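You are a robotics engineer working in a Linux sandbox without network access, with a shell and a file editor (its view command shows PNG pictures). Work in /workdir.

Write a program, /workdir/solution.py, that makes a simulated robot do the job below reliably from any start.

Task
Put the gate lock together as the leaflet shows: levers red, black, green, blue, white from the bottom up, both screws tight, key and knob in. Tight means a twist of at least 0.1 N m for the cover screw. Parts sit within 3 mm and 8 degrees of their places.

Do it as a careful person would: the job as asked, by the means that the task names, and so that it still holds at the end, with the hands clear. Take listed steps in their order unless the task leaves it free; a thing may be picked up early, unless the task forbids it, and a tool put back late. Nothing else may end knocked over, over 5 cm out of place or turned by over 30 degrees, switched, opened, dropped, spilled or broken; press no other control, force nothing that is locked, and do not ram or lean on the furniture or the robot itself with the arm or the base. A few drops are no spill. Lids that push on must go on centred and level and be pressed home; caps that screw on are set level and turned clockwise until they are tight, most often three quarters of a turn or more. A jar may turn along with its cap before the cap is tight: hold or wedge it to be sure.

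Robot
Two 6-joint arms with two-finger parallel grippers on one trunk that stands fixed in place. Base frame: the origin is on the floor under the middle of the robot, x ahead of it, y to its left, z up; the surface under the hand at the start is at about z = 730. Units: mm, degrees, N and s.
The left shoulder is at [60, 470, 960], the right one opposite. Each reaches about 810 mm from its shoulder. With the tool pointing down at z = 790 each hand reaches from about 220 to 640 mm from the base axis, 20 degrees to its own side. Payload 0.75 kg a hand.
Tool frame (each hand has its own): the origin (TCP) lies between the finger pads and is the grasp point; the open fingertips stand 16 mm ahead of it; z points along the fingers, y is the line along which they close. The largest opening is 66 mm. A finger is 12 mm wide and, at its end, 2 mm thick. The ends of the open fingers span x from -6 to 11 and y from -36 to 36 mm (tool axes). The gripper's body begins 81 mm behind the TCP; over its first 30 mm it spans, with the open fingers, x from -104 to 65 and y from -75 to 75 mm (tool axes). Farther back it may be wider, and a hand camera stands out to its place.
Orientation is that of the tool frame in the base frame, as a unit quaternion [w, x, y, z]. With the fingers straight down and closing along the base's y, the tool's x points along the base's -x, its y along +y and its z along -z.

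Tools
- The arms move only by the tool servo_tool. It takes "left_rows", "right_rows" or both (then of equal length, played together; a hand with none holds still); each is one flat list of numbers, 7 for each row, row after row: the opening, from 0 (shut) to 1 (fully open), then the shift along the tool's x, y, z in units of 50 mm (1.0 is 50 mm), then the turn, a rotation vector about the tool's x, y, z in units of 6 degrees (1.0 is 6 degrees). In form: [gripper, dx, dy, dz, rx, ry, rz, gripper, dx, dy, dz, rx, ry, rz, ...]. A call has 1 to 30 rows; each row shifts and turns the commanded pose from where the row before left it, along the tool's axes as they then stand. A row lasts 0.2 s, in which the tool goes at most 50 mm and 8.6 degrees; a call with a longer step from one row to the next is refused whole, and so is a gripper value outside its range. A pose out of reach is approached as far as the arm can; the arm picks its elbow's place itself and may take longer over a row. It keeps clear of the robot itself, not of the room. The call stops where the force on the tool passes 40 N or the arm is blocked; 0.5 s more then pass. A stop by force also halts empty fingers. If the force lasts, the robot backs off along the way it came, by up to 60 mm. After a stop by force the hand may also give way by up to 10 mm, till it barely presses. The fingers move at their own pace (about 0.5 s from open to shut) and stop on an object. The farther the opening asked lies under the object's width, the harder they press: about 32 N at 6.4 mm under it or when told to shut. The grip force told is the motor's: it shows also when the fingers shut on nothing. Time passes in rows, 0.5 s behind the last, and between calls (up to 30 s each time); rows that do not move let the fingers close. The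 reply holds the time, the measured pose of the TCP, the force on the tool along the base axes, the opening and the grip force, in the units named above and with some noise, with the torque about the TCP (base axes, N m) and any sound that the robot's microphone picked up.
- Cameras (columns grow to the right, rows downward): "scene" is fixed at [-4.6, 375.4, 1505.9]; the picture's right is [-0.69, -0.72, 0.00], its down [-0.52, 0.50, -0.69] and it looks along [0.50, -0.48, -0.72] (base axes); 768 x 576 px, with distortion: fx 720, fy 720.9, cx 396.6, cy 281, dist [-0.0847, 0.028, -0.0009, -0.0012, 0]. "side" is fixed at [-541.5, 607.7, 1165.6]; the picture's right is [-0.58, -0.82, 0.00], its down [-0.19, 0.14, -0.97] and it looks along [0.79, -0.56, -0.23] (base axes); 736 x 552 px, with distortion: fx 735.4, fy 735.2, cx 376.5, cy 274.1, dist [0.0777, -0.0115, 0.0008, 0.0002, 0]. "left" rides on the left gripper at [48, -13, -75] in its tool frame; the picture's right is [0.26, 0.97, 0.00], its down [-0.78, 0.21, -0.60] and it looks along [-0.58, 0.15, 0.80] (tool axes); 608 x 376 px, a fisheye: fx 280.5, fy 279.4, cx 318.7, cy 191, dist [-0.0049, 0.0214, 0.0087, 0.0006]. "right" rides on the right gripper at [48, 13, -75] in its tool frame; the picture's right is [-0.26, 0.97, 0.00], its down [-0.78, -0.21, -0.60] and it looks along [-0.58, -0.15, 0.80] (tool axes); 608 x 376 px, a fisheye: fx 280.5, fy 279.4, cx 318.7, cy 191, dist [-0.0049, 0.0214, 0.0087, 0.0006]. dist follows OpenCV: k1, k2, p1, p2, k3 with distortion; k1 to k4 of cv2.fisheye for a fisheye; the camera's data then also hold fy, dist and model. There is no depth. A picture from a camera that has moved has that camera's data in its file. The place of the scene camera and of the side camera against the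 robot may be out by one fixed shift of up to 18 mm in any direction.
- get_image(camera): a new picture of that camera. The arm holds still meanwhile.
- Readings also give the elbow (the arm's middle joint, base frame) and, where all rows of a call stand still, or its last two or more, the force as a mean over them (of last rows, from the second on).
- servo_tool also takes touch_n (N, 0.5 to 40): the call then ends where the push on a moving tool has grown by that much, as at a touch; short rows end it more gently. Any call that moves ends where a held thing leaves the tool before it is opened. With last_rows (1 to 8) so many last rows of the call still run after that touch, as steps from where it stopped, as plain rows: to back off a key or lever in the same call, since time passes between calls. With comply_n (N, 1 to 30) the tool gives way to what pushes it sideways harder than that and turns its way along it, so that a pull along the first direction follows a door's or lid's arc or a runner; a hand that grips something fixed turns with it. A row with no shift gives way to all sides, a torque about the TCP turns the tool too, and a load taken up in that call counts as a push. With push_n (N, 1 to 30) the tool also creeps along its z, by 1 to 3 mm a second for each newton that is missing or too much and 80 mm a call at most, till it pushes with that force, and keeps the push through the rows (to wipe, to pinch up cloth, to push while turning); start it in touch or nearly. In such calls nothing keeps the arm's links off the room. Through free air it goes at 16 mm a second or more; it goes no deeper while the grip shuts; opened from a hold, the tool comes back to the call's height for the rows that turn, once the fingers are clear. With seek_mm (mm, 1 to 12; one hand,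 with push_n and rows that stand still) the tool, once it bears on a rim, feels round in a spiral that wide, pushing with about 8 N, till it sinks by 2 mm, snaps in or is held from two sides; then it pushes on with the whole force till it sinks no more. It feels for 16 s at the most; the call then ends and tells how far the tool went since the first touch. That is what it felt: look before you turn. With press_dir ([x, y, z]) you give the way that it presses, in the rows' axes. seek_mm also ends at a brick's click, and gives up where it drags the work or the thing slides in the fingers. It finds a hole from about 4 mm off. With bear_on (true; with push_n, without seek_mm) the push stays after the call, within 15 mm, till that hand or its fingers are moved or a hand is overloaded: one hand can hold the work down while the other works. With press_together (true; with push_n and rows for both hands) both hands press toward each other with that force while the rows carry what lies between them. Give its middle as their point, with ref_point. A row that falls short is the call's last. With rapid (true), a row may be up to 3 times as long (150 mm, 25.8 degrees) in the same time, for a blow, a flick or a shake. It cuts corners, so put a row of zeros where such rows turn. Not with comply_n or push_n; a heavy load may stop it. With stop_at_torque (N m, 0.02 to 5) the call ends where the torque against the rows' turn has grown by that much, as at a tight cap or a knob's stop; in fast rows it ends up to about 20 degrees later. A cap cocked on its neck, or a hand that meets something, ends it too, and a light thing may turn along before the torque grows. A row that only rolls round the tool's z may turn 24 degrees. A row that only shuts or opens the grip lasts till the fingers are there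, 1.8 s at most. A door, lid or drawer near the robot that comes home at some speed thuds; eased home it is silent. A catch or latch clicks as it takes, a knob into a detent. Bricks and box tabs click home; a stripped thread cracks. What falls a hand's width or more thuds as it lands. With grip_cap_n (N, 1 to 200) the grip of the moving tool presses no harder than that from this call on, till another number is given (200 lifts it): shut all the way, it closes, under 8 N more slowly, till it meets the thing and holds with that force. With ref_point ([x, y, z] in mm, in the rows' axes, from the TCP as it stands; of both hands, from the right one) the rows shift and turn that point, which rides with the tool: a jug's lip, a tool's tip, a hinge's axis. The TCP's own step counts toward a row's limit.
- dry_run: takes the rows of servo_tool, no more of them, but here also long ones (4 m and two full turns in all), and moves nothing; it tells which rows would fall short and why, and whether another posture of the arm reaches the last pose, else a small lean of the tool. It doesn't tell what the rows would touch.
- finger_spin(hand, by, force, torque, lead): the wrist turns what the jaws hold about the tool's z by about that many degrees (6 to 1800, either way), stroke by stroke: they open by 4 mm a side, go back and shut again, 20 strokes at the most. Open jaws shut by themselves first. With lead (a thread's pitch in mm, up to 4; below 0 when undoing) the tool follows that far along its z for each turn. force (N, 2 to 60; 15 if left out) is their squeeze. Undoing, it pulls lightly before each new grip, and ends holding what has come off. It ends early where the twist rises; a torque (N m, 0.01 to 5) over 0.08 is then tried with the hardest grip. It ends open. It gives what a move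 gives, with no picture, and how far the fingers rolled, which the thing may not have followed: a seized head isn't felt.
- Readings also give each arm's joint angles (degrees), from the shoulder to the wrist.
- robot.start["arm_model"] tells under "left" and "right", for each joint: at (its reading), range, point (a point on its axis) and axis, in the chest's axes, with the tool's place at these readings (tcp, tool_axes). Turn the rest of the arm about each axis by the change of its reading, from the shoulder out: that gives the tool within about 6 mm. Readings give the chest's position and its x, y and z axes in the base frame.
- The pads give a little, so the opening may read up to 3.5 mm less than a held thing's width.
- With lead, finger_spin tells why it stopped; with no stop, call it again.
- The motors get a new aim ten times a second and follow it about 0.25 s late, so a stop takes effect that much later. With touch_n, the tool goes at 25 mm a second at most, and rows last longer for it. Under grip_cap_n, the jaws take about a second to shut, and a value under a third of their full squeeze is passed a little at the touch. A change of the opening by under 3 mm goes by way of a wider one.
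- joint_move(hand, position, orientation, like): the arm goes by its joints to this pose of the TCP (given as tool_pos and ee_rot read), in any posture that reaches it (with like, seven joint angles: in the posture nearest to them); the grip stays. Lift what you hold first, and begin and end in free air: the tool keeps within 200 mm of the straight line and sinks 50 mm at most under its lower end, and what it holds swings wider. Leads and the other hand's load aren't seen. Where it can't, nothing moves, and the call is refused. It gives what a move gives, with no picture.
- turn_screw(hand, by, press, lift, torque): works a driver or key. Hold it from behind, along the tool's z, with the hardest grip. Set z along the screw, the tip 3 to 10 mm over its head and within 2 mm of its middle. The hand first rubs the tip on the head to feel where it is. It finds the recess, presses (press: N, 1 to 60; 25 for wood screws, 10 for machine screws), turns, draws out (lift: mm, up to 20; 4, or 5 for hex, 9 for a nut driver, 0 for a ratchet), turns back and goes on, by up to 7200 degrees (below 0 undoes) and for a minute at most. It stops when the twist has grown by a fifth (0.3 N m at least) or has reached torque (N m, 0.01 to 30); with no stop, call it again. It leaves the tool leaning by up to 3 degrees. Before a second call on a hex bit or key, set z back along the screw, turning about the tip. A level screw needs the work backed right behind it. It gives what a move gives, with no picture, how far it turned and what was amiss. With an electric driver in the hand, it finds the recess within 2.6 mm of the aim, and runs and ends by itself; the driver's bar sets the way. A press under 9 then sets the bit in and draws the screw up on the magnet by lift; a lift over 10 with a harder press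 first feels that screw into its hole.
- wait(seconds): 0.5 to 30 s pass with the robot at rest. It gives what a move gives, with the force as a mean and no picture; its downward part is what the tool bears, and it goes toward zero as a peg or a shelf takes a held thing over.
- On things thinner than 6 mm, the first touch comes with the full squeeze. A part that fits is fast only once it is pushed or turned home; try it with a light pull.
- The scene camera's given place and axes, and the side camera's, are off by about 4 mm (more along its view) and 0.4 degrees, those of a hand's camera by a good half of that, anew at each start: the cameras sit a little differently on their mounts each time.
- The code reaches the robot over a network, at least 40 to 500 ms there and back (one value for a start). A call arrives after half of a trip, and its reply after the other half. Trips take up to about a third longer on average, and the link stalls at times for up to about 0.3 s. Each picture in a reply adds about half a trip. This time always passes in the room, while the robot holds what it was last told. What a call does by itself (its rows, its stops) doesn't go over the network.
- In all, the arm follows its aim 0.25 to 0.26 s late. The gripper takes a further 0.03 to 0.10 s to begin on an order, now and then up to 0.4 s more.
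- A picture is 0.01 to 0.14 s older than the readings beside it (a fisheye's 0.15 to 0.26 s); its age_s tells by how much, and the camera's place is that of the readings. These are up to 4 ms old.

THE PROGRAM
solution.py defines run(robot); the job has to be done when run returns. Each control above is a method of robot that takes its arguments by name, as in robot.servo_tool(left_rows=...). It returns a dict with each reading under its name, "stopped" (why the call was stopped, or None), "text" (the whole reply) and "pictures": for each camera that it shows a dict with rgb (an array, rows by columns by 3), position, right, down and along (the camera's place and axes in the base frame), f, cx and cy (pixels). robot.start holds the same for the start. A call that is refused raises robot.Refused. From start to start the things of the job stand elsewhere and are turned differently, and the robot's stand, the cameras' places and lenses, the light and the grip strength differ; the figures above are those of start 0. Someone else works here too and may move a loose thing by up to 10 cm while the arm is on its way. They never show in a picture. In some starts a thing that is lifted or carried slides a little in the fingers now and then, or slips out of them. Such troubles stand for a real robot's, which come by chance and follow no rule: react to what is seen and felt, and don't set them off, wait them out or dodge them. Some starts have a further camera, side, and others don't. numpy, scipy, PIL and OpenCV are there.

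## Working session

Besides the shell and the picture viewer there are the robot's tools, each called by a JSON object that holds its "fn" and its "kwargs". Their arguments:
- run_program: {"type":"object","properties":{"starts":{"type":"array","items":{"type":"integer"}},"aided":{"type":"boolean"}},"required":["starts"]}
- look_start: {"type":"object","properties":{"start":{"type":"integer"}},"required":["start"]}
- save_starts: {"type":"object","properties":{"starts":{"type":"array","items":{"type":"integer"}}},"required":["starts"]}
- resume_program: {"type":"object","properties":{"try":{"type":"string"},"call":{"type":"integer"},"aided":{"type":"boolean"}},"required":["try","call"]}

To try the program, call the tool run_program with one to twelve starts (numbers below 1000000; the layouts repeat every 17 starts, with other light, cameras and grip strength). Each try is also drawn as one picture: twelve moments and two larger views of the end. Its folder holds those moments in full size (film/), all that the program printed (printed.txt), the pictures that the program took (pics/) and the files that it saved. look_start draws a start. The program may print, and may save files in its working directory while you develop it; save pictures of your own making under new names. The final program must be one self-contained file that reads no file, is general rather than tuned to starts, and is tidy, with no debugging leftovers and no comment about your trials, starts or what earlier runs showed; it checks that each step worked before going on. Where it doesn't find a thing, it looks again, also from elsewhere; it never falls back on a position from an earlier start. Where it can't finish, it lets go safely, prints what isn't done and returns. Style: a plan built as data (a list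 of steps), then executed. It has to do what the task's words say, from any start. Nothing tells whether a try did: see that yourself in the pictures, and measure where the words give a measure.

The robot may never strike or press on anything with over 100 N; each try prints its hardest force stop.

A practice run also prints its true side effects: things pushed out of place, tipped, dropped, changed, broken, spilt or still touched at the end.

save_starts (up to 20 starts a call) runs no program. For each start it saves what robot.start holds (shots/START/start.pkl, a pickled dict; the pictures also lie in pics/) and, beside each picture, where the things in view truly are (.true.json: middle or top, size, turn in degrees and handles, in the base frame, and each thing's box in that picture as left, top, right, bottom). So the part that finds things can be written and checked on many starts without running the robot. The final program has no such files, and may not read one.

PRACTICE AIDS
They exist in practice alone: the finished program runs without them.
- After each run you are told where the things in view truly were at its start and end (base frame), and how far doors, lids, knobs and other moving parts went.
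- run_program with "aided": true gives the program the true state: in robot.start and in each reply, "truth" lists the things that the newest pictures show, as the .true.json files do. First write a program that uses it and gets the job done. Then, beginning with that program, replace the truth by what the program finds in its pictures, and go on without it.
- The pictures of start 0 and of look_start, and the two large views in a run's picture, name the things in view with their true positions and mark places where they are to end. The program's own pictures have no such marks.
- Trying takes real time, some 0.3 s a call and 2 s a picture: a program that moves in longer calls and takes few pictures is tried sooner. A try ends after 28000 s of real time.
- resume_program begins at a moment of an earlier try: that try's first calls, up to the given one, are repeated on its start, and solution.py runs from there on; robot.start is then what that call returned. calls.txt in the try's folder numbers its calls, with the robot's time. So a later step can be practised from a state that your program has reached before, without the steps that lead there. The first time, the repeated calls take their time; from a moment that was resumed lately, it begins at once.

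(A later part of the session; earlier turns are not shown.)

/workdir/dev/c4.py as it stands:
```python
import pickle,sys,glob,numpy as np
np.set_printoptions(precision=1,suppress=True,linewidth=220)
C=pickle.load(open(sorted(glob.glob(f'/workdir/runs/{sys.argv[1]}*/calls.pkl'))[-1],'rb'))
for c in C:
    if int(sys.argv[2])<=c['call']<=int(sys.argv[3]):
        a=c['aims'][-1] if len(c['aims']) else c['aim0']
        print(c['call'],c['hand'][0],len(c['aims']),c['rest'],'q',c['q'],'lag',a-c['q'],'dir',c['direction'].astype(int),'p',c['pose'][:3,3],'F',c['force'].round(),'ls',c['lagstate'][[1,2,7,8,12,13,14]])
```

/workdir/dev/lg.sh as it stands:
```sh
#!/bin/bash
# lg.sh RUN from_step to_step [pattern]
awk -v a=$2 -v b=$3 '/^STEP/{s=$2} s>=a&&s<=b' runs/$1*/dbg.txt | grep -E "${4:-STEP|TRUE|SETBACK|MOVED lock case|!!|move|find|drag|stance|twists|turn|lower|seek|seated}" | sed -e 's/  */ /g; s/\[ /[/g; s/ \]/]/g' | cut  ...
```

{"fn": "run_program", "kwargs": {"starts": [18,21,17,31], "aided": true}}

```text
start 18: the program ran to its end; ended at 1053 s after 782 calls; force stops 0; side effects: none; picture: runs/043_start18/film.png
truly, at the start (base frame, mm): lock case middle [408.0, -64.0, 748.0], turned -86.0 degrees; dead bolt middle [362.0, -250.0, 742.0], turned 89.0 degrees; brass ward ring middle [570.0, 152.0, 734.0], turned 164.0 degrees; red-marked lock lever middle [447.0, 190.0, 746.0], turned -90.0 degrees; black-marked lock lever middle [293.0, 190.0, 746.0], turned -90.0 degrees; green-marked lock lever middle [500.0, 190.0, 746.0], turned -90.0 degrees; blue-marked lock lever middle [344.0, 190.0, 746.0], turned -90.0 degrees; white-marked lock lever middle [394.0, 190.0, 746.0], turned -90.0 degrees; bevelled latch middle [276.0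, -320.0, 742.0], turned 64.0 degrees; brass follower middle [427.0, 281.0, 743.0], turned 91.0 degrees; lock cover plate middle [517.0, -306.0, 751.0], turned -88.0 degrees; gate key middle [527.0, -33.0, 779.0], turned -92.0 degrees; brass door knob middle [556.0, -79.0, 767.0], turned 178.0 degrees; cover screw middle [269.0, 35.0, 742.0], turned -116.0 degrees; cover screw middle [254.0, 125.0, 742.0], turned -74.0 degrees; lever rest middle [395.0, 190.0, 737.0], turned -90.0 degrees
truly, at the end (base frame, mm): lock case middle [408.0, -69.0, 748.0], turned -84.0 degrees; dead bolt middle [409.0, -99.0, 746.0], turned -84.0 degrees; red-marked lock lever middle [403.0, -57.0, 740.0], turned -82.0 degrees; black-marked lock lever middle [405.0, -57.0, 744.0], turned -82.0 degrees; blue-marked lock lever middle [404.0, -57.0, 752.0], turned -82.0 degrees; white-marked lock lever middle [400.0, -57.0, 756.0], turned -86.0 degrees; bevelled latch middle [449.0, -92.0, 746.0], turned -84.0 degrees; brass follower middle [437.0, -44.0, 747.0], turned -84.0 degrees; lock cover plate middle [408.0, -68.0, 767.0], turned -84.0 degrees; gate key middle [527.0, -33.0, 779.0], turned -92.0 degrees; brass door knob middle [556.0, -79.0, 767.0], turned 178.0 degrees; cover screw middle [444.0, 3.0, 755.0], turned -115.0 degrees; cover screw middle [373.0, -139.0, 755.0], turned -159.0 degrees; lever rest middle [400.0, 189.0, 737.0], turned -90.0 degrees; cover rest middle [517.0, -306.0, 737.0], turned -88.0 degrees
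put the cover in: the cover won't go in
put the cover in: the case isn't where it was
tighten the second screw: the cover isn't where it was
tighten the second screw: the fingers missed the second screw
tighten the second screw: the fingers missed the second screw
tighten the second screw: the fingers missed the second screw
tighten the second screw: the fingers missed the second screw
FAILED 15 from call 648
end 781 1049.6
cpu 129

start 21: the program ran to its end; ended at 494 s after 334 calls; force stops 0; side effects: none; picture: runs/043_start21/film.png
truly, at the start (base frame, mm): lock case middle [442.0, -16.0, 748.0], turned -85.0 degrees; dead bolt middle [363.0, -167.0, 742.0], turned 177.0 degrees; brass ward ring middle [556.0, 271.0, 734.0], turned -39.0 degrees; red-marked lock lever middle [446.0, 219.0, 746.0], turned -91.0 degrees; black-marked lock lever middle [292.0, 220.0, 746.0], turned -91.0 degrees; green-marked lock lever middle [498.0, 218.0, 746.0], turned -91.0 degrees; blue-marked lock lever middle [343.0, 220.0, 746.0], turned -91.0 degrees; white-marked lock lever middle [393.0, 219.0, 746.0], turned -91.0 degrees; bevelled latch middle [365.0, -352.0, 742.0], turned 124.0 degrees; brass follower middle [493.0, 140.0, 743.0], turned 26.0 degrees; lock cover plate middle [515.0, -363.0, 747.0], turned -90.0 degrees; gate key middle [593.0, 29.0, 779.0], turned -84.0 degrees; brass door knob middle [615.0, -136.0, 767.0], turned -107.0 degrees; cover screw middle [362.0, 122.0, 742.0], turned -18.0 degrees; cover screw middle [543.0, 323.0, 742.0], turned -88.0 degrees; lever rest middle [394.0, 220.0, 737.0], turned -91.0 degrees
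truly, at the end (base frame, mm): lock case middle [442.0, -15.0, 748.0], turned -84.0 degrees; dead bolt middle [444.0, -45.0, 746.0], turned -84.0 degrees; brass ward ring middle [407.0, -20.0, 738.0], turned -109.0 degrees; red-marked lock lever middle [437.0, -3.0, 740.0], turned -83.0 degrees; black-marked lock lever middle [439.0, -2.0, 744.0], turned -83.0 degrees; green-marked lock lever middle [438.0, -3.0, 748.0], turned -83.0 degrees; blue-marked lock lever middle [438.0, -2.0, 752.0], turned -83.0 degrees; white-marked lock lever middle [436.0, -2.0, 756.0], turned -83.0 degrees; bevelled latch middle [483.0, -41.0, 746.0], turned -84.0 degrees; brass follower middle [360.0, 410.0, 740.0], turned -136.0 degrees; lock cover plate middle [515.0, -363.0, 747.0], turned -90.0 degrees; gate key middle [593.0, 29.0, 779.0], turned -84.0 degrees; brass door knob middle [615.0, -136.0, 767.0], turned -107.0 degrees; cover screw middle [362.0, 122.0, 742.0], turned -18.0 degrees; cover screw middle [543.0, 323.0, 742.0], turned -88.0 degrees; lever rest middle [399.0, 218.0, 737.0], turned -91.0 degrees
put the follower in: the case isn't where it was
put the follower in: stopped in row 11 (left hand): the held thing left the tool; the commanded pose is now the measured one
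put the follower in: the follower isn't where it was
put the follower in: the follower isn't where it was
put the follower in: the follower isn't where it was
FAILED 9 from call 248
end 333 489.4
cpu 109

start 17: the program ran to its end; ended at 202 s after 135 calls; force stops 0; side effects: none; picture: runs/043_start17/film.png
truly, at the start (base frame, mm): lock case middle [466.0, -105.0, 748.0], turned -89.0 degrees; dead bolt middle [419.0, -334.0, 742.0], turned -77.0 degrees; brass ward ring middle [555.0, -1.0, 734.0], turned 26.0 degrees; red-marked lock lever middle [595.0, 205.0, 746.0], turned -88.0 degrees; black-marked lock lever middle [442.0, 199.0, 746.0], turned -88.0 degrees; green-marked lock lever middle [648.0, 207.0, 746.0], turned -88.0 degrees; blue-marked lock lever middle [493.0, 201.0, 746.0], turned -88.0 degrees; white-marked lock lever middle [543.0, 203.0, 746.0], turned -88.0 degrees; bevelled latch middle [328.0, -416.0, 742.0], turned -91.0 degrees; brass follower middle [375.0, 137.0, 743.0], turned -24.0 degrees; lock cover plate middle [550.0, -357.0, 751.0], turned -88.0 degrees; gate key middle [608.0, -89.0, 779.0], turned -80.0 degrees; brass door knob middle [343.0, -248.0, 767.0], turned 119.0 degrees; cover screw middle [360.0, 29.0, 742.0], turned 164.0 degrees; cover screw middle [381.0, -28.0, 742.0], turned -37.0 degrees; cross screwdriver middle [295.0, 9.0, 745.0], turned -98.0 degrees
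truly, at the end (base frame, mm): lock case middle [468.0, -108.0, 748.0], turned -90.0 degrees; dead bolt middle [465.0, -138.0, 746.0], turned -90.0 degrees; brass ward ring middle [568.0, 25.0, 734.0], turned 37.0 degrees; red-marked lock lever middle [595.0, 205.0, 746.0], turned -88.0 degrees; black-marked lock lever middle [442.0, 199.0, 746.0], turned -88.0 degrees; green-marked lock lever middle [648.0, 207.0, 746.0], turned -88.0 degrees; blue-marked lock lever middle [493.0, 201.0, 746.0], turned -88.0 degrees; white-marked lock lever middle [543.0, 203.0, 746.0], turned -88.0 degrees; bevelled latch middle [328.0, -416.0, 742.0], turned -91.0 degrees; brass follower middle [375.0, 137.0, 743.0], turned -24.0 degrees; lock cover plate middle [550.0, -357.0, 751.0], turned -88.0 degrees; gate key middle [608.0, -89.0, 779.0], turned -80.0 degrees; brass door knob middle [343.0, -248.0, 767.0], turned 119.0 degrees; cover screw middle [360.0, 29.0, 742.0], turned 164.0 degrees; cover screw middle [381.0, -28.0, 742.0], turned -37.0 degrees; lever rest middle [543.0, 204.0, 737.0], turned -88.0 degrees
put the bolt in: the bolt isn't where it was
put the ring in: the fingers missed the ring
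put the ring in: the fingers missed the ring
put the ring in: the fingers missed the ring
put the ring in: the fingers missed the ring
put the ring in: the fingers missed the ring
FAILED 2 from call 83
end 134 196.4
cpu 75

start 31: the program ran to its end; ended at 342 s after 268 calls; force stops 0; side effects: none; picture: runs/043_start31/film.png
truly, at the start (base frame, mm): lock case middle [414.0, -61.0, 748.0], turned -90.0 degrees; dead bolt middle [426.0, -297.0, 742.0], turned 96.0 degrees; brass ward ring middle [299.0, 133.0, 734.0], turned -60.0 degrees; red-marked lock lever middle [510.0, 192.0, 746.0], turned -92.0 degrees; black-marked lock lever middle [357.0, 198.0, 746.0], turned -92.0 degrees; green-marked lock lever middle [563.0, 190.0, 746.0], turned -92.0 degrees; blue-marked lock lever middle [408.0, 196.0, 746.0], turned -92.0 degrees; white-marked lock lever middle [458.0, 194.0, 746.0], turned -92.0 degrees; bevelled latch middle [334.0, -357.0, 742.0], turned -78.0 degrees; brass follower middle [342.0, -251.0, 743.0], turned -109.0 degrees; lock cover plate middle [556.0, -350.0, 751.0], turned -81.0 degrees; gate key middle [550.0, -91.0, 779.0], turned -93.0 degrees; brass door knob middle [577.0, -165.0, 768.0], turned 169.0 degrees; cover screw middle [639.0, 138.0, 742.0], turned 105.0 degrees; cover screw middle [431.0, 74.0, 742.0], turned -55.0 degrees; cross screwdriver middle [311.0, -45.0, 745.0], turned -94.0 degrees
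truly, at the end (base frame, mm): lock case middle [419.0, -61.0, 748.0], turned -90.0 degrees; dead bolt middle [417.0, -91.0, 746.0], turned -89.0 degrees; brass ward ring middle [383.0, -64.0, 738.0], turned -136.0 degrees; red-marked lock lever middle [415.0, -49.0, 740.0], turned -88.0 degrees; black-marked lock lever middle [417.0, -49.0, 744.0], turned -88.0 degrees; green-marked lock lever middle [415.0, -48.0, 748.0], turned -88.0 degrees; blue-marked lock lever middle [416.0, -49.0, 752.0], turned -88.0 degrees; white-marked lock lever middle [414.0, -48.0, 756.0], turned -88.0 degrees; bevelled latch middle [457.0, -95.0, 748.0], turned -89.0 degrees; brass follower middle [342.0, -251.0, 743.0], turned -109.0 degrees; lock cover plate middle [556.0, -350.0, 751.0], turned -81.0 degrees; gate key middle [550.0, -91.0, 779.0], turned -93.0 degrees; brass door knob middle [577.0, -165.0, 768.0], turned 169.0 degrees; cover screw middle [639.0, 138.0, 742.0], turned 105.0 degrees; cover screw middle [431.0, 74.0, 742.0], turned -55.0 degrees; cover rest middle [556.0, -350.0, 737.0], turned -81.0 degrees
put the latch in: the latch isn't where it was
put the latch in: the latch isn't in its place
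put the latch in: the hands can't get at the latch
put the latch in: the hands can't get at the latch
put the latch in: the latch isn't where it was
FAILED 8 from call 213
end 267 338.5
cpu 93
```

```bash
cd /workdir; for r in runs/043_*; do echo == $r; grep -E "TRUE|SETBACK|!!" $r/dbg.txt | sed -e 's/  */ /g; s/\[ /[/g; s/ \]/]/g' | cut -c1-130 | tr '\n' ';'; echo; done
```

```text
== runs/043_start17
 TRUE 0 ; SETBACK 22 the bolt isn't where it was; TRUE 1 bolt [0.9 -0.5 0. 0.]; SETBACK 92 the fingers missed the ring; SETBACK 102 the fingers missed the ring; SETBACK 112 the fingers missed the ring; SETBACK 122 the fingers missed the ring; SETBACK 133 the fingers missed the ring; TRUE 2 ring [-129. 134. -4. 122.];
== runs/043_start18
 TRUE 0 ; TRUE 1 bolt [-0.2 -0.6 0. 0.]; TRUE 2 ring [-0.2 -0.3 0. 179.]; TRUE 3 red lever [-1. -0.4 0. 0.]; TRUE 4 black lever [0.2 -0.2 0. -1.]; TRUE 5 green lever [-0.9 -0.1 0. 0.]; TRUE 6 blue lever [-0.9 -0.9 0. 0.]; TRUE 7 white lever [-0. 0.2 0. 0.]; TRUE 8 latch [-0.4 -0.1 0. 1.]; TRUE 9 follower [-0.1 -0.7 0. 0.]; TRUE 10 ; SETBACK 332 the cover won't go in; SETBACK 354 the case isn't where it was; TRUE 11 cover [0.9 -1.1 0.6 0.]; TRUE 12 first screw [array([-67.8, 43.3, 31. , -94.])]; TRUE 13 first screw [array([-68.6, 42.1, 25. , -110.])]; TRUE 14 second screw [array([-68.6, 42.1, 25. , -116.]), array([65.5, -42.9, 31. , -148.])]; SETBACK 661 the cover isn't where it was; SETBACK 752 the fingers missed the second screw; SETBACK 762 the fingers missed the second screw; SETBACK 771 the fingers missed the second screw; SETBACK 780 the fingers missed the second screw; TRUE 15 second screw [array([-67.8, 43.3, 25. , -115.]), array([66. , -42.1, 25. , -159.])];
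== runs/043_start21
 TRUE 0 ; TRUE 1 bolt [0.8 -0.2 0. 0.]; TRUE 2 ring [-0.1 0.7 0. -25.]; TRUE 3 red lever [0.1 0.5 0. 0.]; TRUE 4 black lever [-0.8 -0.6 0. 0.]; TRUE 5 green lever [0.1 -0.2 0. 0.]; TRUE 6 blue lever [-0.9 -0.9 0. 0.]; TRUE 7 white lever [-0.1 -0.3 0. -1.]; TRUE 8 latch [1.3 -0.7 0. 0.]; SETBACK 275 the case isn't where it was; !! servo_tool 285 stopped in row 11 (left hand): the held thing left the tool; the commanded pose is now the measured one ["left ; SETBACK 285 stopped in row 11 (left hand): the held thing left the tool; the commanded pose is now the measured one; SETBACK 314 the follower isn't where it was; SETBACK 323 the follower isn't where it was; SETBACK 332 the follower isn't where it was; TRUE 9 follower [-411.6 -71.3 -6. -52.];
== runs/043_start31
 TRUE 0 ; TRUE 1 bolt [-0.1 0. 0. 0.]; TRUE 2 ring [0. 0. 0. -46.]; TRUE 3 red lever [0.4 -0. 0. 1.]; TRUE 4 black lever [0.5 -1.3 0. 1.]; TRUE 5 green lever [0.5 -0.3 0. 0.]; TRUE 6 blue lever [0.5 -0.1 0. 0.]; TRUE 7 white lever [0.4 -0.3 0. 1.]; SETBACK 216 the latch isn't where it was; SETBACK 250 the latch isn't in its place; SETBACK 251 the hands can't get at the latch; SETBACK 257 the hands can't get at the latch; SETBACK 265 the latch isn't where it was; TRUE 8 latch [5.1 -0.8 -1. 1.];
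```

```bash
cd /workdir; P="STEP|TRUE|SETBACK|MOVED|!!|move|find|drag|stance|twist|turn|lower|seated|lineup|adjusted|aim|reach|grip|#"; dev/lg.sh 043_start17 2 2 "$P" | head -32; echo; dev/lg.sh 043_start31 8 8 "$P" | head -70
```

```text
STEP 2 put the ring in call 83 t 132.8
 move right lean 35 w 18 cost 4.6 True [557.41 5.75 730.] [433.43 -107.78 739.01]
 #41 c85 RING 0.68/152 [-8.64 1.49 -1.54 -0.22 -0.03 0.11]
 #42 c85 RING 0.67/152 [-8.79 1.49 -1.39 -0.24 0.02 -0.05]
 lower [0.19 0.75 -0.2] [-3.6 -3.4 0.4]
 reach [0.19 0.75 -0.2]
 grip right 0 -> 0.1 25.6
 grip right 23.4 -> 23.0 0.1
 SETBACK 92 the fingers missed the ring
 move right lean 28 w 18 cost 4.1 True [550.39 0.91 728.75] [433.43 -107.78 739.01]
 #43 c95 RING 0.74/162 [3.65 2.81 -0.98 0.21 0.04 0.38]
 #44 c95 RING 0.75/167 [3.68 2.8 -0.99 0.19 0.03 2.64]
 lower [-0.53 0.55 0.85] [-3.9 -2.8 0.5]
 reach [-0.53 0.55 0.85]
 grip right 0 -> 0.0 26.1
 grip right 23.4 -> 22.8 0.1
 SETBACK 102 the fingers missed the ring
 move right lean 35 w 18 cost 4.4 True [551.08 5.68 728.06] [433.43 -107.78 739.01]
 #45 c105 RING 0.69/158 [2.66 2.13 -0.82 0.05 -0.07 0.78]
 #46 c105 RING 0.69/158 [2.64 2.13 -0.79 0.04 -0.07 2.19]
 lower [-0.72 -0.49 -1.14] [-4.3 -3.5 1.]
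 reach [-0.72 -0.49 -1.14]
 grip right 0 -> 0.0 26.0
 grip right 23.4 -> 23.2 0.0
 SETBACK 112 the fingers missed the ring
 move right lean 35 w 18 cost 4.5 True [551.58 9.3 727.55] [433.43 -107.78 739.01]
 #47 c115 RING 0.70/150 [9.57 -1.01 -0.15 0.2 -0.11 0.51]
 #48 c115 RING 0.70/150 [9.84 -1.03 -0.36 0.17 -0.07 1.75]
 lower [0.26 0.77 -0.9] [-4.1 -4. 1.]
 reach [0.26 0.77 -0.9]
 grip right 0 -> 0.0 26.3
 grip right 23.4 -> 23.1 0.0

STEP 8 put the latch in call 213 t 258.2
 move right lean 0 w 18 cost 2.9 True [339.92 -360.1 730.] [463.85 -94.51 742.97]
 #124 c216 LATCH 0.07/52 [-1.08 -1.39 0.01 0.11 0.04 -1.63]
 #125 c216 LATCH 0.04/19 [3.89 -18.33 -0. 0.02 -0.01 9.23]
 SETBACK 216 the latch isn't where it was
 grip left 40.2 -> 40.1 0.0
 #126 c224 LATCH 0.78/432 [-0.52 -0.61 -0.55 -0.27 -0.11 -0.09]
 #127 c224 LATCH 0.77/278 [-0.3 -0.16 -0.25 -0.07 0.1 -0.11]
 #128 c224 LATCH 0.72/210 [-0.09 -0.49 -0.25 -0.18 0.04 0.29]
 find latch True [290.95 -302.22 730. 0. 0. -78.41]
 move right lean 10 w 18 cost 3.8 True [290.95 -302.22 730.] [463.85 -94.51 742.97]
 #129 c226 LATCH 0.78/591 [-0.4 0.46 -0.55 0.8 0.3 -0.1]
 #130 c226 LATCH 0.78/590 [-0.39 0.46 -0.55 0.79 0.3 -0.1]
 lower [0.01 -0.18 0.25] [0.6 0.7 1.9]
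 reach [0.01 -0.18 0.25]
 grip right 0 -> 17.5 32.6
 #131 c233 LATCH 0.77/664 [-0.28 -0.02 -0.82 -2.09 0.43 -0.18]
 #132 c233 LATCH 0.77/663 [-0.28 -0.03 -0.84 -2.17 0.44 -0.19]
 move right lean 10 w 18 cost 1.0 True [290.03 -303.56 774.2] [463.85 -94.51 742.97]
 #133 c235 LATCH 0.68/580 [-0.2 -0. -0.78 -1.85 0.37 -0.22]
 #134 c235 LATCH 0.68/585 [-0.2 -0.01 -0.8 -2. 0.38 -0.24]
 #135 c235 CASE 0.67/910 [1.51 0.76 0.65 -0.15 -0.02 -0.28]
 #136 c235 CASE 0.67/909 [1.51 0.76 0.65 -0.15 -0.02 -0.28]
 aim [0.53 -0.6 56.65 0.9 4.33 -0.11]
 #137 c237 LATCH 0.72/600 [-0.29 0.08 -0.36 -2.05 0.28 -0.21]
 #138 c237 LATCH 0.72/608 [-0.28 0.05 -0.38 -2.2 0.29 -0.24]
 #139 c237 CASE 0.66/1004 [0.15 -0.15 -0.28 -0.01 -0.16 0.08]
 #140 c237 CASE 0.66/1005 [0.15 -0.15 -0.28 -0.01 -0.16 0.07]
 aim [2.8 -1.42 38.15 -0.21 3.01 -0.24]
 lineup [-0.32 -0.03 0.2] [-3.1 -2.9 -2.2] [43. 51. 61. -7. 73. -43.]
 lower [-0.08 -1.36 -0.34] [-0.6 -1.9 -1.6]
 #141 c247 LATCH 0.72/603 [-0.16 -0.01 -0.13 -1.44 -0.06 -0.13]
 #142 c247 LATCH 0.73/608 [-0.15 -0.01 -0.11 -1.59 -0.1 -0.14]
 #143 c247 CASE 0.69/1351 [2.24 0.57 -1.6 -0.32 0.06 -0.49]
 #144 c247 CASE 0.69/1351 [2.24 0.56 -1.6 -0.32 0.05 -0.5]
 aim [2.18 0.33 10.05 0.76 0.07 -0.25]
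 adjusted [0.7 0.43 1.07]
 grip right 22.5 -> 23.3 0.0
 #145 c250 CASE 0.66/1349 [-2.62 0.97 2.04 0.06 0.08 0.86]
 #146 c250 CASE 0.66/1350 [-2.63 0.97 2.04 0.06 0.08 0.87]
 #147 c250 LATCH 0.80/623 [3.8 -0.47 1.3 -0.4 2.61 0.86]
 #148 c250 LATCH 0.80/608 [3.97 -0.5 1.51 -0.25 3.02 0.96]
 seated latch None [33.45 44.12 5.24 -0.3 2.62 0.46]
 SETBACK 250 the latch isn't in its place
 move None
 SETBACK 251 the hands can't get at the latch
 #149 c257 LATCH 0.37/166 [-1.78 -2.15 -0.1 -0.15 0.01 -2.5]
 #150 c257 LATCH 0.34/71 [-1.83 -2.78 -0.09 -0. 0.02 -0.58]
 find latch True [314. -51.84 730. 0. 0. 88.52]
 move None
 SETBACK 257 the hands can't get at the latch
 #151 c263 LATCH 0.33/159 [0.56 -2.19 -0.12 0.01 0.02 -0.06]
 #152 c263 LATCH 0.60/82 [-0.98 1.47 0.1 0.02 -0.05 -2.2]
 find latch True [248.04 -170.69 730. 0. 0. 96.57]
 move right lean 0 w 18 cost 2.4 True [248.04 -170.69 730.] [464.32 -93.38 743.]
 #153 c265 LATCH 0.29/183 [0.73 -4.74 -0.35 -0.26 -0.02 -8.09]
 #154 c265 LATCH 0.30/191 [5.13 -5.33 -0.3 -0.33 -0.09 -8.06]
 SETBACK 265 the latch isn't where it was
 grip right 32.7 -> 32.7 0.0
 TRUE 8 latch [5.1 -0.8 -1. 1.]
```

```bash
cd /workdir; P="STEP|TRUE|SETBACK|MOVED|!!|move|find|drag|stance|twist|turn|lower|seated|lineup|adjusted|aim|reach|grip|#"; dev/lg.sh 043_start21 9 9 "$P" | head -70; cat dev/vf.py
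```

```text
STEP 9 put the follower in call 248 t 331.6
 move left lean 21 w 20 cost 2.8 True [494.76 140.86 730.18] [472.41 4.9 734.54]
 #140 c251 FOLLOWER 0.77/323 [1.93 0.55 -1.17 0.21 0.51 0.41]
 #141 c251 FOLLOWER 0.77/322 [1.94 0.54 -1.18 0.21 0.51 0.46]
 turn 27
 lower [0.82 -0.25 -1.86] [-0.4 -0.9 0.4]
 reach [0.82 -0.25 -1.86]
 grip left 0 -> 18.6 33.2
 #142 c260 FOLLOWER 0.68/314 [-0.28 0.27 -0.19 -0.19 -0.64 -0.22]
 #143 c260 FOLLOWER 0.68/314 [-0.28 0.28 -0.18 -0.29 -0.65 -0.26]
 turn 27
 move left lean 21 w 20 cost 1.2 True [496.21 141.33 776.2] [472.41 4.9 734.54]
 #144 c262 FOLLOWER 0.70/354 [0.38 -0.33 -0.6 1.17 -0.04 -0.04]
 #145 c262 FOLLOWER 0.70/355 [0.41 -0.36 -0.65 1.45 -0.01 0.23]
 #146 c262 CASE 0.71/1042 [-1.94 0.47 0.16 0.13 -0.1 -0.08]
 #147 c262 CASE 0.71/1045 [-1.94 0.47 0.15 0.12 -0.11 -0.08]
 aim [-0.45 -5.19 25.35 2.91 0.92 -1.25]
 #148 c264 FOLLOWER 0.70/356 [0.39 -0.34 -0.65 1.17 -0.09 0.01]
 #149 c264 FOLLOWER 0.71/359 [0.42 -0.36 -0.71 1.41 -0.06 0.29]
 #150 c264 CASE 0.61/885 [-2.75 0.59 0.44 -0.22 0.1 -0.14]
 #151 c264 CASE 0.61/881 [-2.75 0.59 0.44 -0.23 0.11 -0.14]
 aim [5.36 -4.57 18.58 2.85 -0.23 -0.27]
 lineup [1.89 -3.37 6.49] [-4.6 3.3 6.1] [-45. 57. 54. -13. 53. 47.]
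 lower [1.77 -2.92 8.81] [-0.9 1.2 7.5]
 #152 c275 FOLLOWER 0.68/348 [0.78 -0.33 -1.14 1.33 3.9 -0.07]
 #153 c275 FOLLOWER 0.69/354 [0.83 -0.38 -1.23 1.58 4.03 0.05]
 #154 c275 CASE 0.41/603 [-3.73 -1.24 1.49 -1.16 0.12 -0.03]
 #155 c275 CASE 0.43/617 [-4.85 -1.18 1.44 -1.27 0.17 0.01]
 SETBACK 275 the case isn't where it was
 #156 c283 CASE 0.76/1420 [-2.81 3.06 -0.52 -0.08 0.04 -2.47]
 #157 c283 CASE 0.73/1352 [0.04 -0.56 -0.91 -0.19 0. 0.]
 #158 c283 CASE 0.72/1183 [0.27 -1.11 -0.03 0.19 -0.28 -0.08]
 find case True [442.64 -14.47 730. 0. 0. -84.33]
 move left lean 25 w 20 cost 1.2 True [318.79 440.34 899.41] [472.71 6.6 734.]
 !! servo_tool 285 stopped in row 11 (left hand): the held thing left the tool; the commanded pose is now the measured one ["left joints allow a turn about the tool's z o
 SETBACK 285 stopped in row 11 (left hand): the held thing left the tool; the commanded pose is now the measured one
 grip left 5.1 -> 6.0 0.0
 find follower False False
 find follower True [359.21 405.72 729.08 0.1 0.03 -154.36]
 move left lean 14 w 20 cost 3.3 True [359.21 405.72 729.08] [472.71 6.6 734.]
 #159 c314 FOLLOWER 0.23/104 [4.35 -4.29 0.05 0.17 0.18 -3.64]
 #160 c314 FOLLOWER 0.24/107 [4.55 -4.25 0.01 0.32 0.2 -7.04]
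 SETBACK 314 the follower isn't where it was
 find follower True [358.57 410.57 729.99 0.08 -0.09 121.]
 move left lean 21 w 20 cost 3.6 True [358.57 410.57 729.99] [472.71 6.6 734.]
 #161 c323 FOLLOWER 0.27/117 [0.44 -3.67 -0.65 0.31 -0.21 3.99]
 #162 c323 FOLLOWER 0.27/116 [0.49 -3.67 -0.62 0.44 -0.11 4.32]
 SETBACK 323 the follower isn't where it was
 find follower True [358.41 410.59 729.97 -0.01 -0.07 120.88]
 move left lean 21 w 20 cost 3.6 True [358.41 410.59 729.97] [472.71 6.6 734.]
 #163 c332 FOLLOWER 0.26/119 [-0.53 -1.96 0.22 -0.3 0.23 -3.91]
 #164 c332 FOLLOWER 0.25/109 [0.48 -3.83 -0.57 0.18 0.05 4.4]
 SETBACK 332 the follower isn't where it was
 TRUE 9 follower [-411.6 -71.3 -6. -52.]
"""view logged fits: vf.py run ids [scale] [radius]"""
from util import *
import sys,lock
TH={t.name:t.shape for t in lock_parts()}
def shp(n): return getattr(lock,n,None) or TH.get(n)
class FA: 
    def __init__(s,e): s.q=np.zeros(6); s.width=e['width']; s.e=e; s.mount=inv(e['tool'])@e['pose']; s.hand=e['hand']
    def true_pose(s,q): return s.e['tool']
def pic(e): return Picture(FA(e),dict(rgb=e['rgb'],f=280.5,fy=279.4,cx=318.7,cy=191.,dist=np.array([-0.0049,0.0214,0.0087,0.0006])))
def fits(run): return pickle.load(open(sorted(glob.glob(f'/workdir/runs/{run}*/fits.pkl'))[-1],'rb'))
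def show(e,scale=1,r=None,guess=False,plain=False):
    p=pic(e); im=cv2.resize(p.rgb,None,fx=scale,fy=scale,interpolation=cv2.INTER_CUBIC); sh=shp(e['name'])
    if p.rgb.mean()<200: im=(255*(im/255.)**0.7).astype(np.uint8)
    sol=[(shp(n),T) for n,T in e['solids'] if shp(n)]+p.fingers()
    for T,col in ([(e['guess'],(255,0,0))] if guess else [])+([] if plain else [(e['fit'],(0,255,0))]):
        for u in p.outline(sh,T,sol)[1]:
            x,y=np.round((u+.5)*scale-.5).astype(int); im[y:y+1+(scale>2),x:x+1+(scale>2)]=col
    if r:
        x,y=(np.clip(p.project(apply(e['fit'],sh.middle)),0,(607,375))*scale).astype(int); R=int(r*scale)
        im=cv2.copyMakeBorder(im,R,R,R,R,cv2.BORDER_CONSTANT)[y:y+2*R,x:x+2*R].copy()
    cv2.putText(im,f"{e['name']} {e['score']:.2f}",(3,14),0,.5,(255,255,0),1); return im
if __name__=='__main__':
    L=fits(sys.argv[1]); ids=sys.argv[2].split(','); sc=float(sys.argv[3]) if len(sys.argv)>3 else 1; r=int(sys.argv[4]) if len(sys.argv)>4 else None
    ims=[show(L[int(i.strip('pg'))],sc,r,'g' in i,'p' in i) for i in ids]
    grid(ims,min(len(ims),max(1,1830//ims[0].shape[1])))
```

```bash
cd /workdir/dev; python3 vf.py 043_start17 41,41p,43,45,47,47p 3 100; cp /workdir/m1.png /workdir/m2.png; python3 vf.py 043_start21 146,150,154,150p,154p,159 1; ls -la /workdir/m1.png /workdir/dev/m1.png 2>&1; python3 c4.py 043_start21 260 276 | cut -c1-200
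```

```text
ls: cannot access '/workdir/dev/m1.png': No such file or directory
-rw-r--r-- 1 agent agent 1946465 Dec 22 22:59 /workdir/m1.png
261 l 17 1 q [-46.6  53.6  58.   -9.4  51.7  46.1] lag [ 0.2 -0.6 -0.7 -0.6 -0.1  0.3] dir [ 0  1  1 -1 -1  1] p [466.2   7.9 792.9] F [-2.  2. -1.] ls [ 1.1  1.  -1.1 -0.8  0.   0.   0. ]
263 l 1 0 q [-46.4  54.4  57.9 -10.5  50.3  46.1] lag [ 0.4 -0.4 -0.2 -0.2 -0.8  0.2] dir [ 1  1  0 -1 -1  1] p [467.9   5.5 787.2] F [-2.  3.  0.] ls [ 1.1  1.  -1.2 -0.8  0.   0.   0. ]
265 l 1 0 q [-45.7  55.3  57.1 -11.3  50.4  46.8] lag [ 0.1 -0.4 -0.7 -0.3  0.6  0.2] dir [ 1  1 -1 -1  1  1] p [473.5   8.5 782.5] F [-4.  3.  0.] ls [ 1.1  1.  -1.2 -0.8  0.   0.   0. ]
266 l 1 0 q [-45.5  56.5  55.5 -12.2  52.1  47.3] lag [ 0.1 -0.5 -0.4 -0.1 -0.2  0. ] dir [ 1  1 -1 -1  1  1] p [472.2   8.3 777.6] F [-3.  4.  2.] ls [ 1.1  1.  -1.2 -0.8  0.   0.   0. ]
267 l 1 0 q [-45.9  54.7  57.5 -10.6  50.5  46.3] lag [-0.2 -2.8  0.7  0.1 -0.6  0.1] dir [-1 -1  1  1 -1 -1] p [472.3   8.6 786. ] F [ 4. -4. -3.] ls [ 1.1  1.  -1.1 -0.8  0.   0.   0. ]
268 l 1 0 q [-45.7  55.3  57.4 -11.3  50.6  47. ] lag [ 0.2 -0.4 -1.1 -0.3  0.4 -0. ] dir [ 1  1 -1 -1  1  1] p [470.9   9.8 779.7] F [-2.  3.  0.] ls [ 1.1  1.  -1.1 -0.8  0.   0.   0. ]
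269 l 1 0 q [-45.5  56.5  55.6 -12.2  51.8  47.4] lag [ 0.2 -0.5 -0.5 -0.1  0.1 -0.1] dir [ 1  1 -1 -1  1  1] p [472.    7.7 777.6] F [-4.  3.  2.] ls [ 1.1  1.  -1.1 -0.8  0.   0.   0. ]
270 l 1 0 q [-45.2  57.3  54.2 -13.1  52.8  47.3] lag [ 0.1 -0.2 -0.3  0.1 -0.1  0.3] dir [ 1  1 -1 -1  1  1] p [473.8   6.7 776.5] F [-5.  3.  6.] ls [ 1.1  1.  -1.1 -0.8  0.   0.   0. ]
271 l 1 0 q [-45.2  57.3  54.2 -13.1  52.9  47.3] lag [-0.  -0.4  0.5  0.5 -0.1  0.3] dir [0 1 1 1 0 1] p [473.8   6.6 776.4] F [-1. -1.  6.] ls [ 1.1  1.  -1.1 -0.8  0.   0.   0. ]
272 l 1 0 q [-45.2  57.3  54.1 -13.   52.9  47.4] lag [ 0.  -0.3  0.5  0.4 -0.4  0.2] dir [ 0  1  1  1 -1  1] p [473.8   6.6 776.4] F [-1.  1.  8.] ls [ 1.1  1.  -1.1 -0.8  0.   0.   0. ]
273 l 2 1 q [-45.3  55.9  53.6 -12.5  54.6  46.6] lag [ 0.1 -2.6 -0.5 -0.1 -0.   0.2] dir [ 0 -1 -1  1  1 -1] p [474.5   5.8 792.7] F [ 4. -3. -2.] ls [ 1.1  1.  -1.1 -0.8  0.   0.   0. ]
274 l 1 0 q [-45.8  54.4  58.4 -11.   50.2  46.8] lag [-0.3 -2.6 -0.1  0.5 -0.4 -0.3] dir [-1 -1  1  1 -1  0] p [470.8  11.1 784. ] F [ 4. -4. -2.] ls [ 1.1  1.  -1.1 -0.8  0.   0.   0. ]
276 l 2 1 q [-45.8  50.2  58.3 -10.   53.9  45.1] lag [-0.  -2.1 -1.4  0.   0.7  0.2] dir [ 0 -1 -1  1  1 -1] p [471.2  11.9 825.8] F [ 1. -3. -2.] ls [ 1.1  1.  -1.1 -0.8  0.   0.   0. ]
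```

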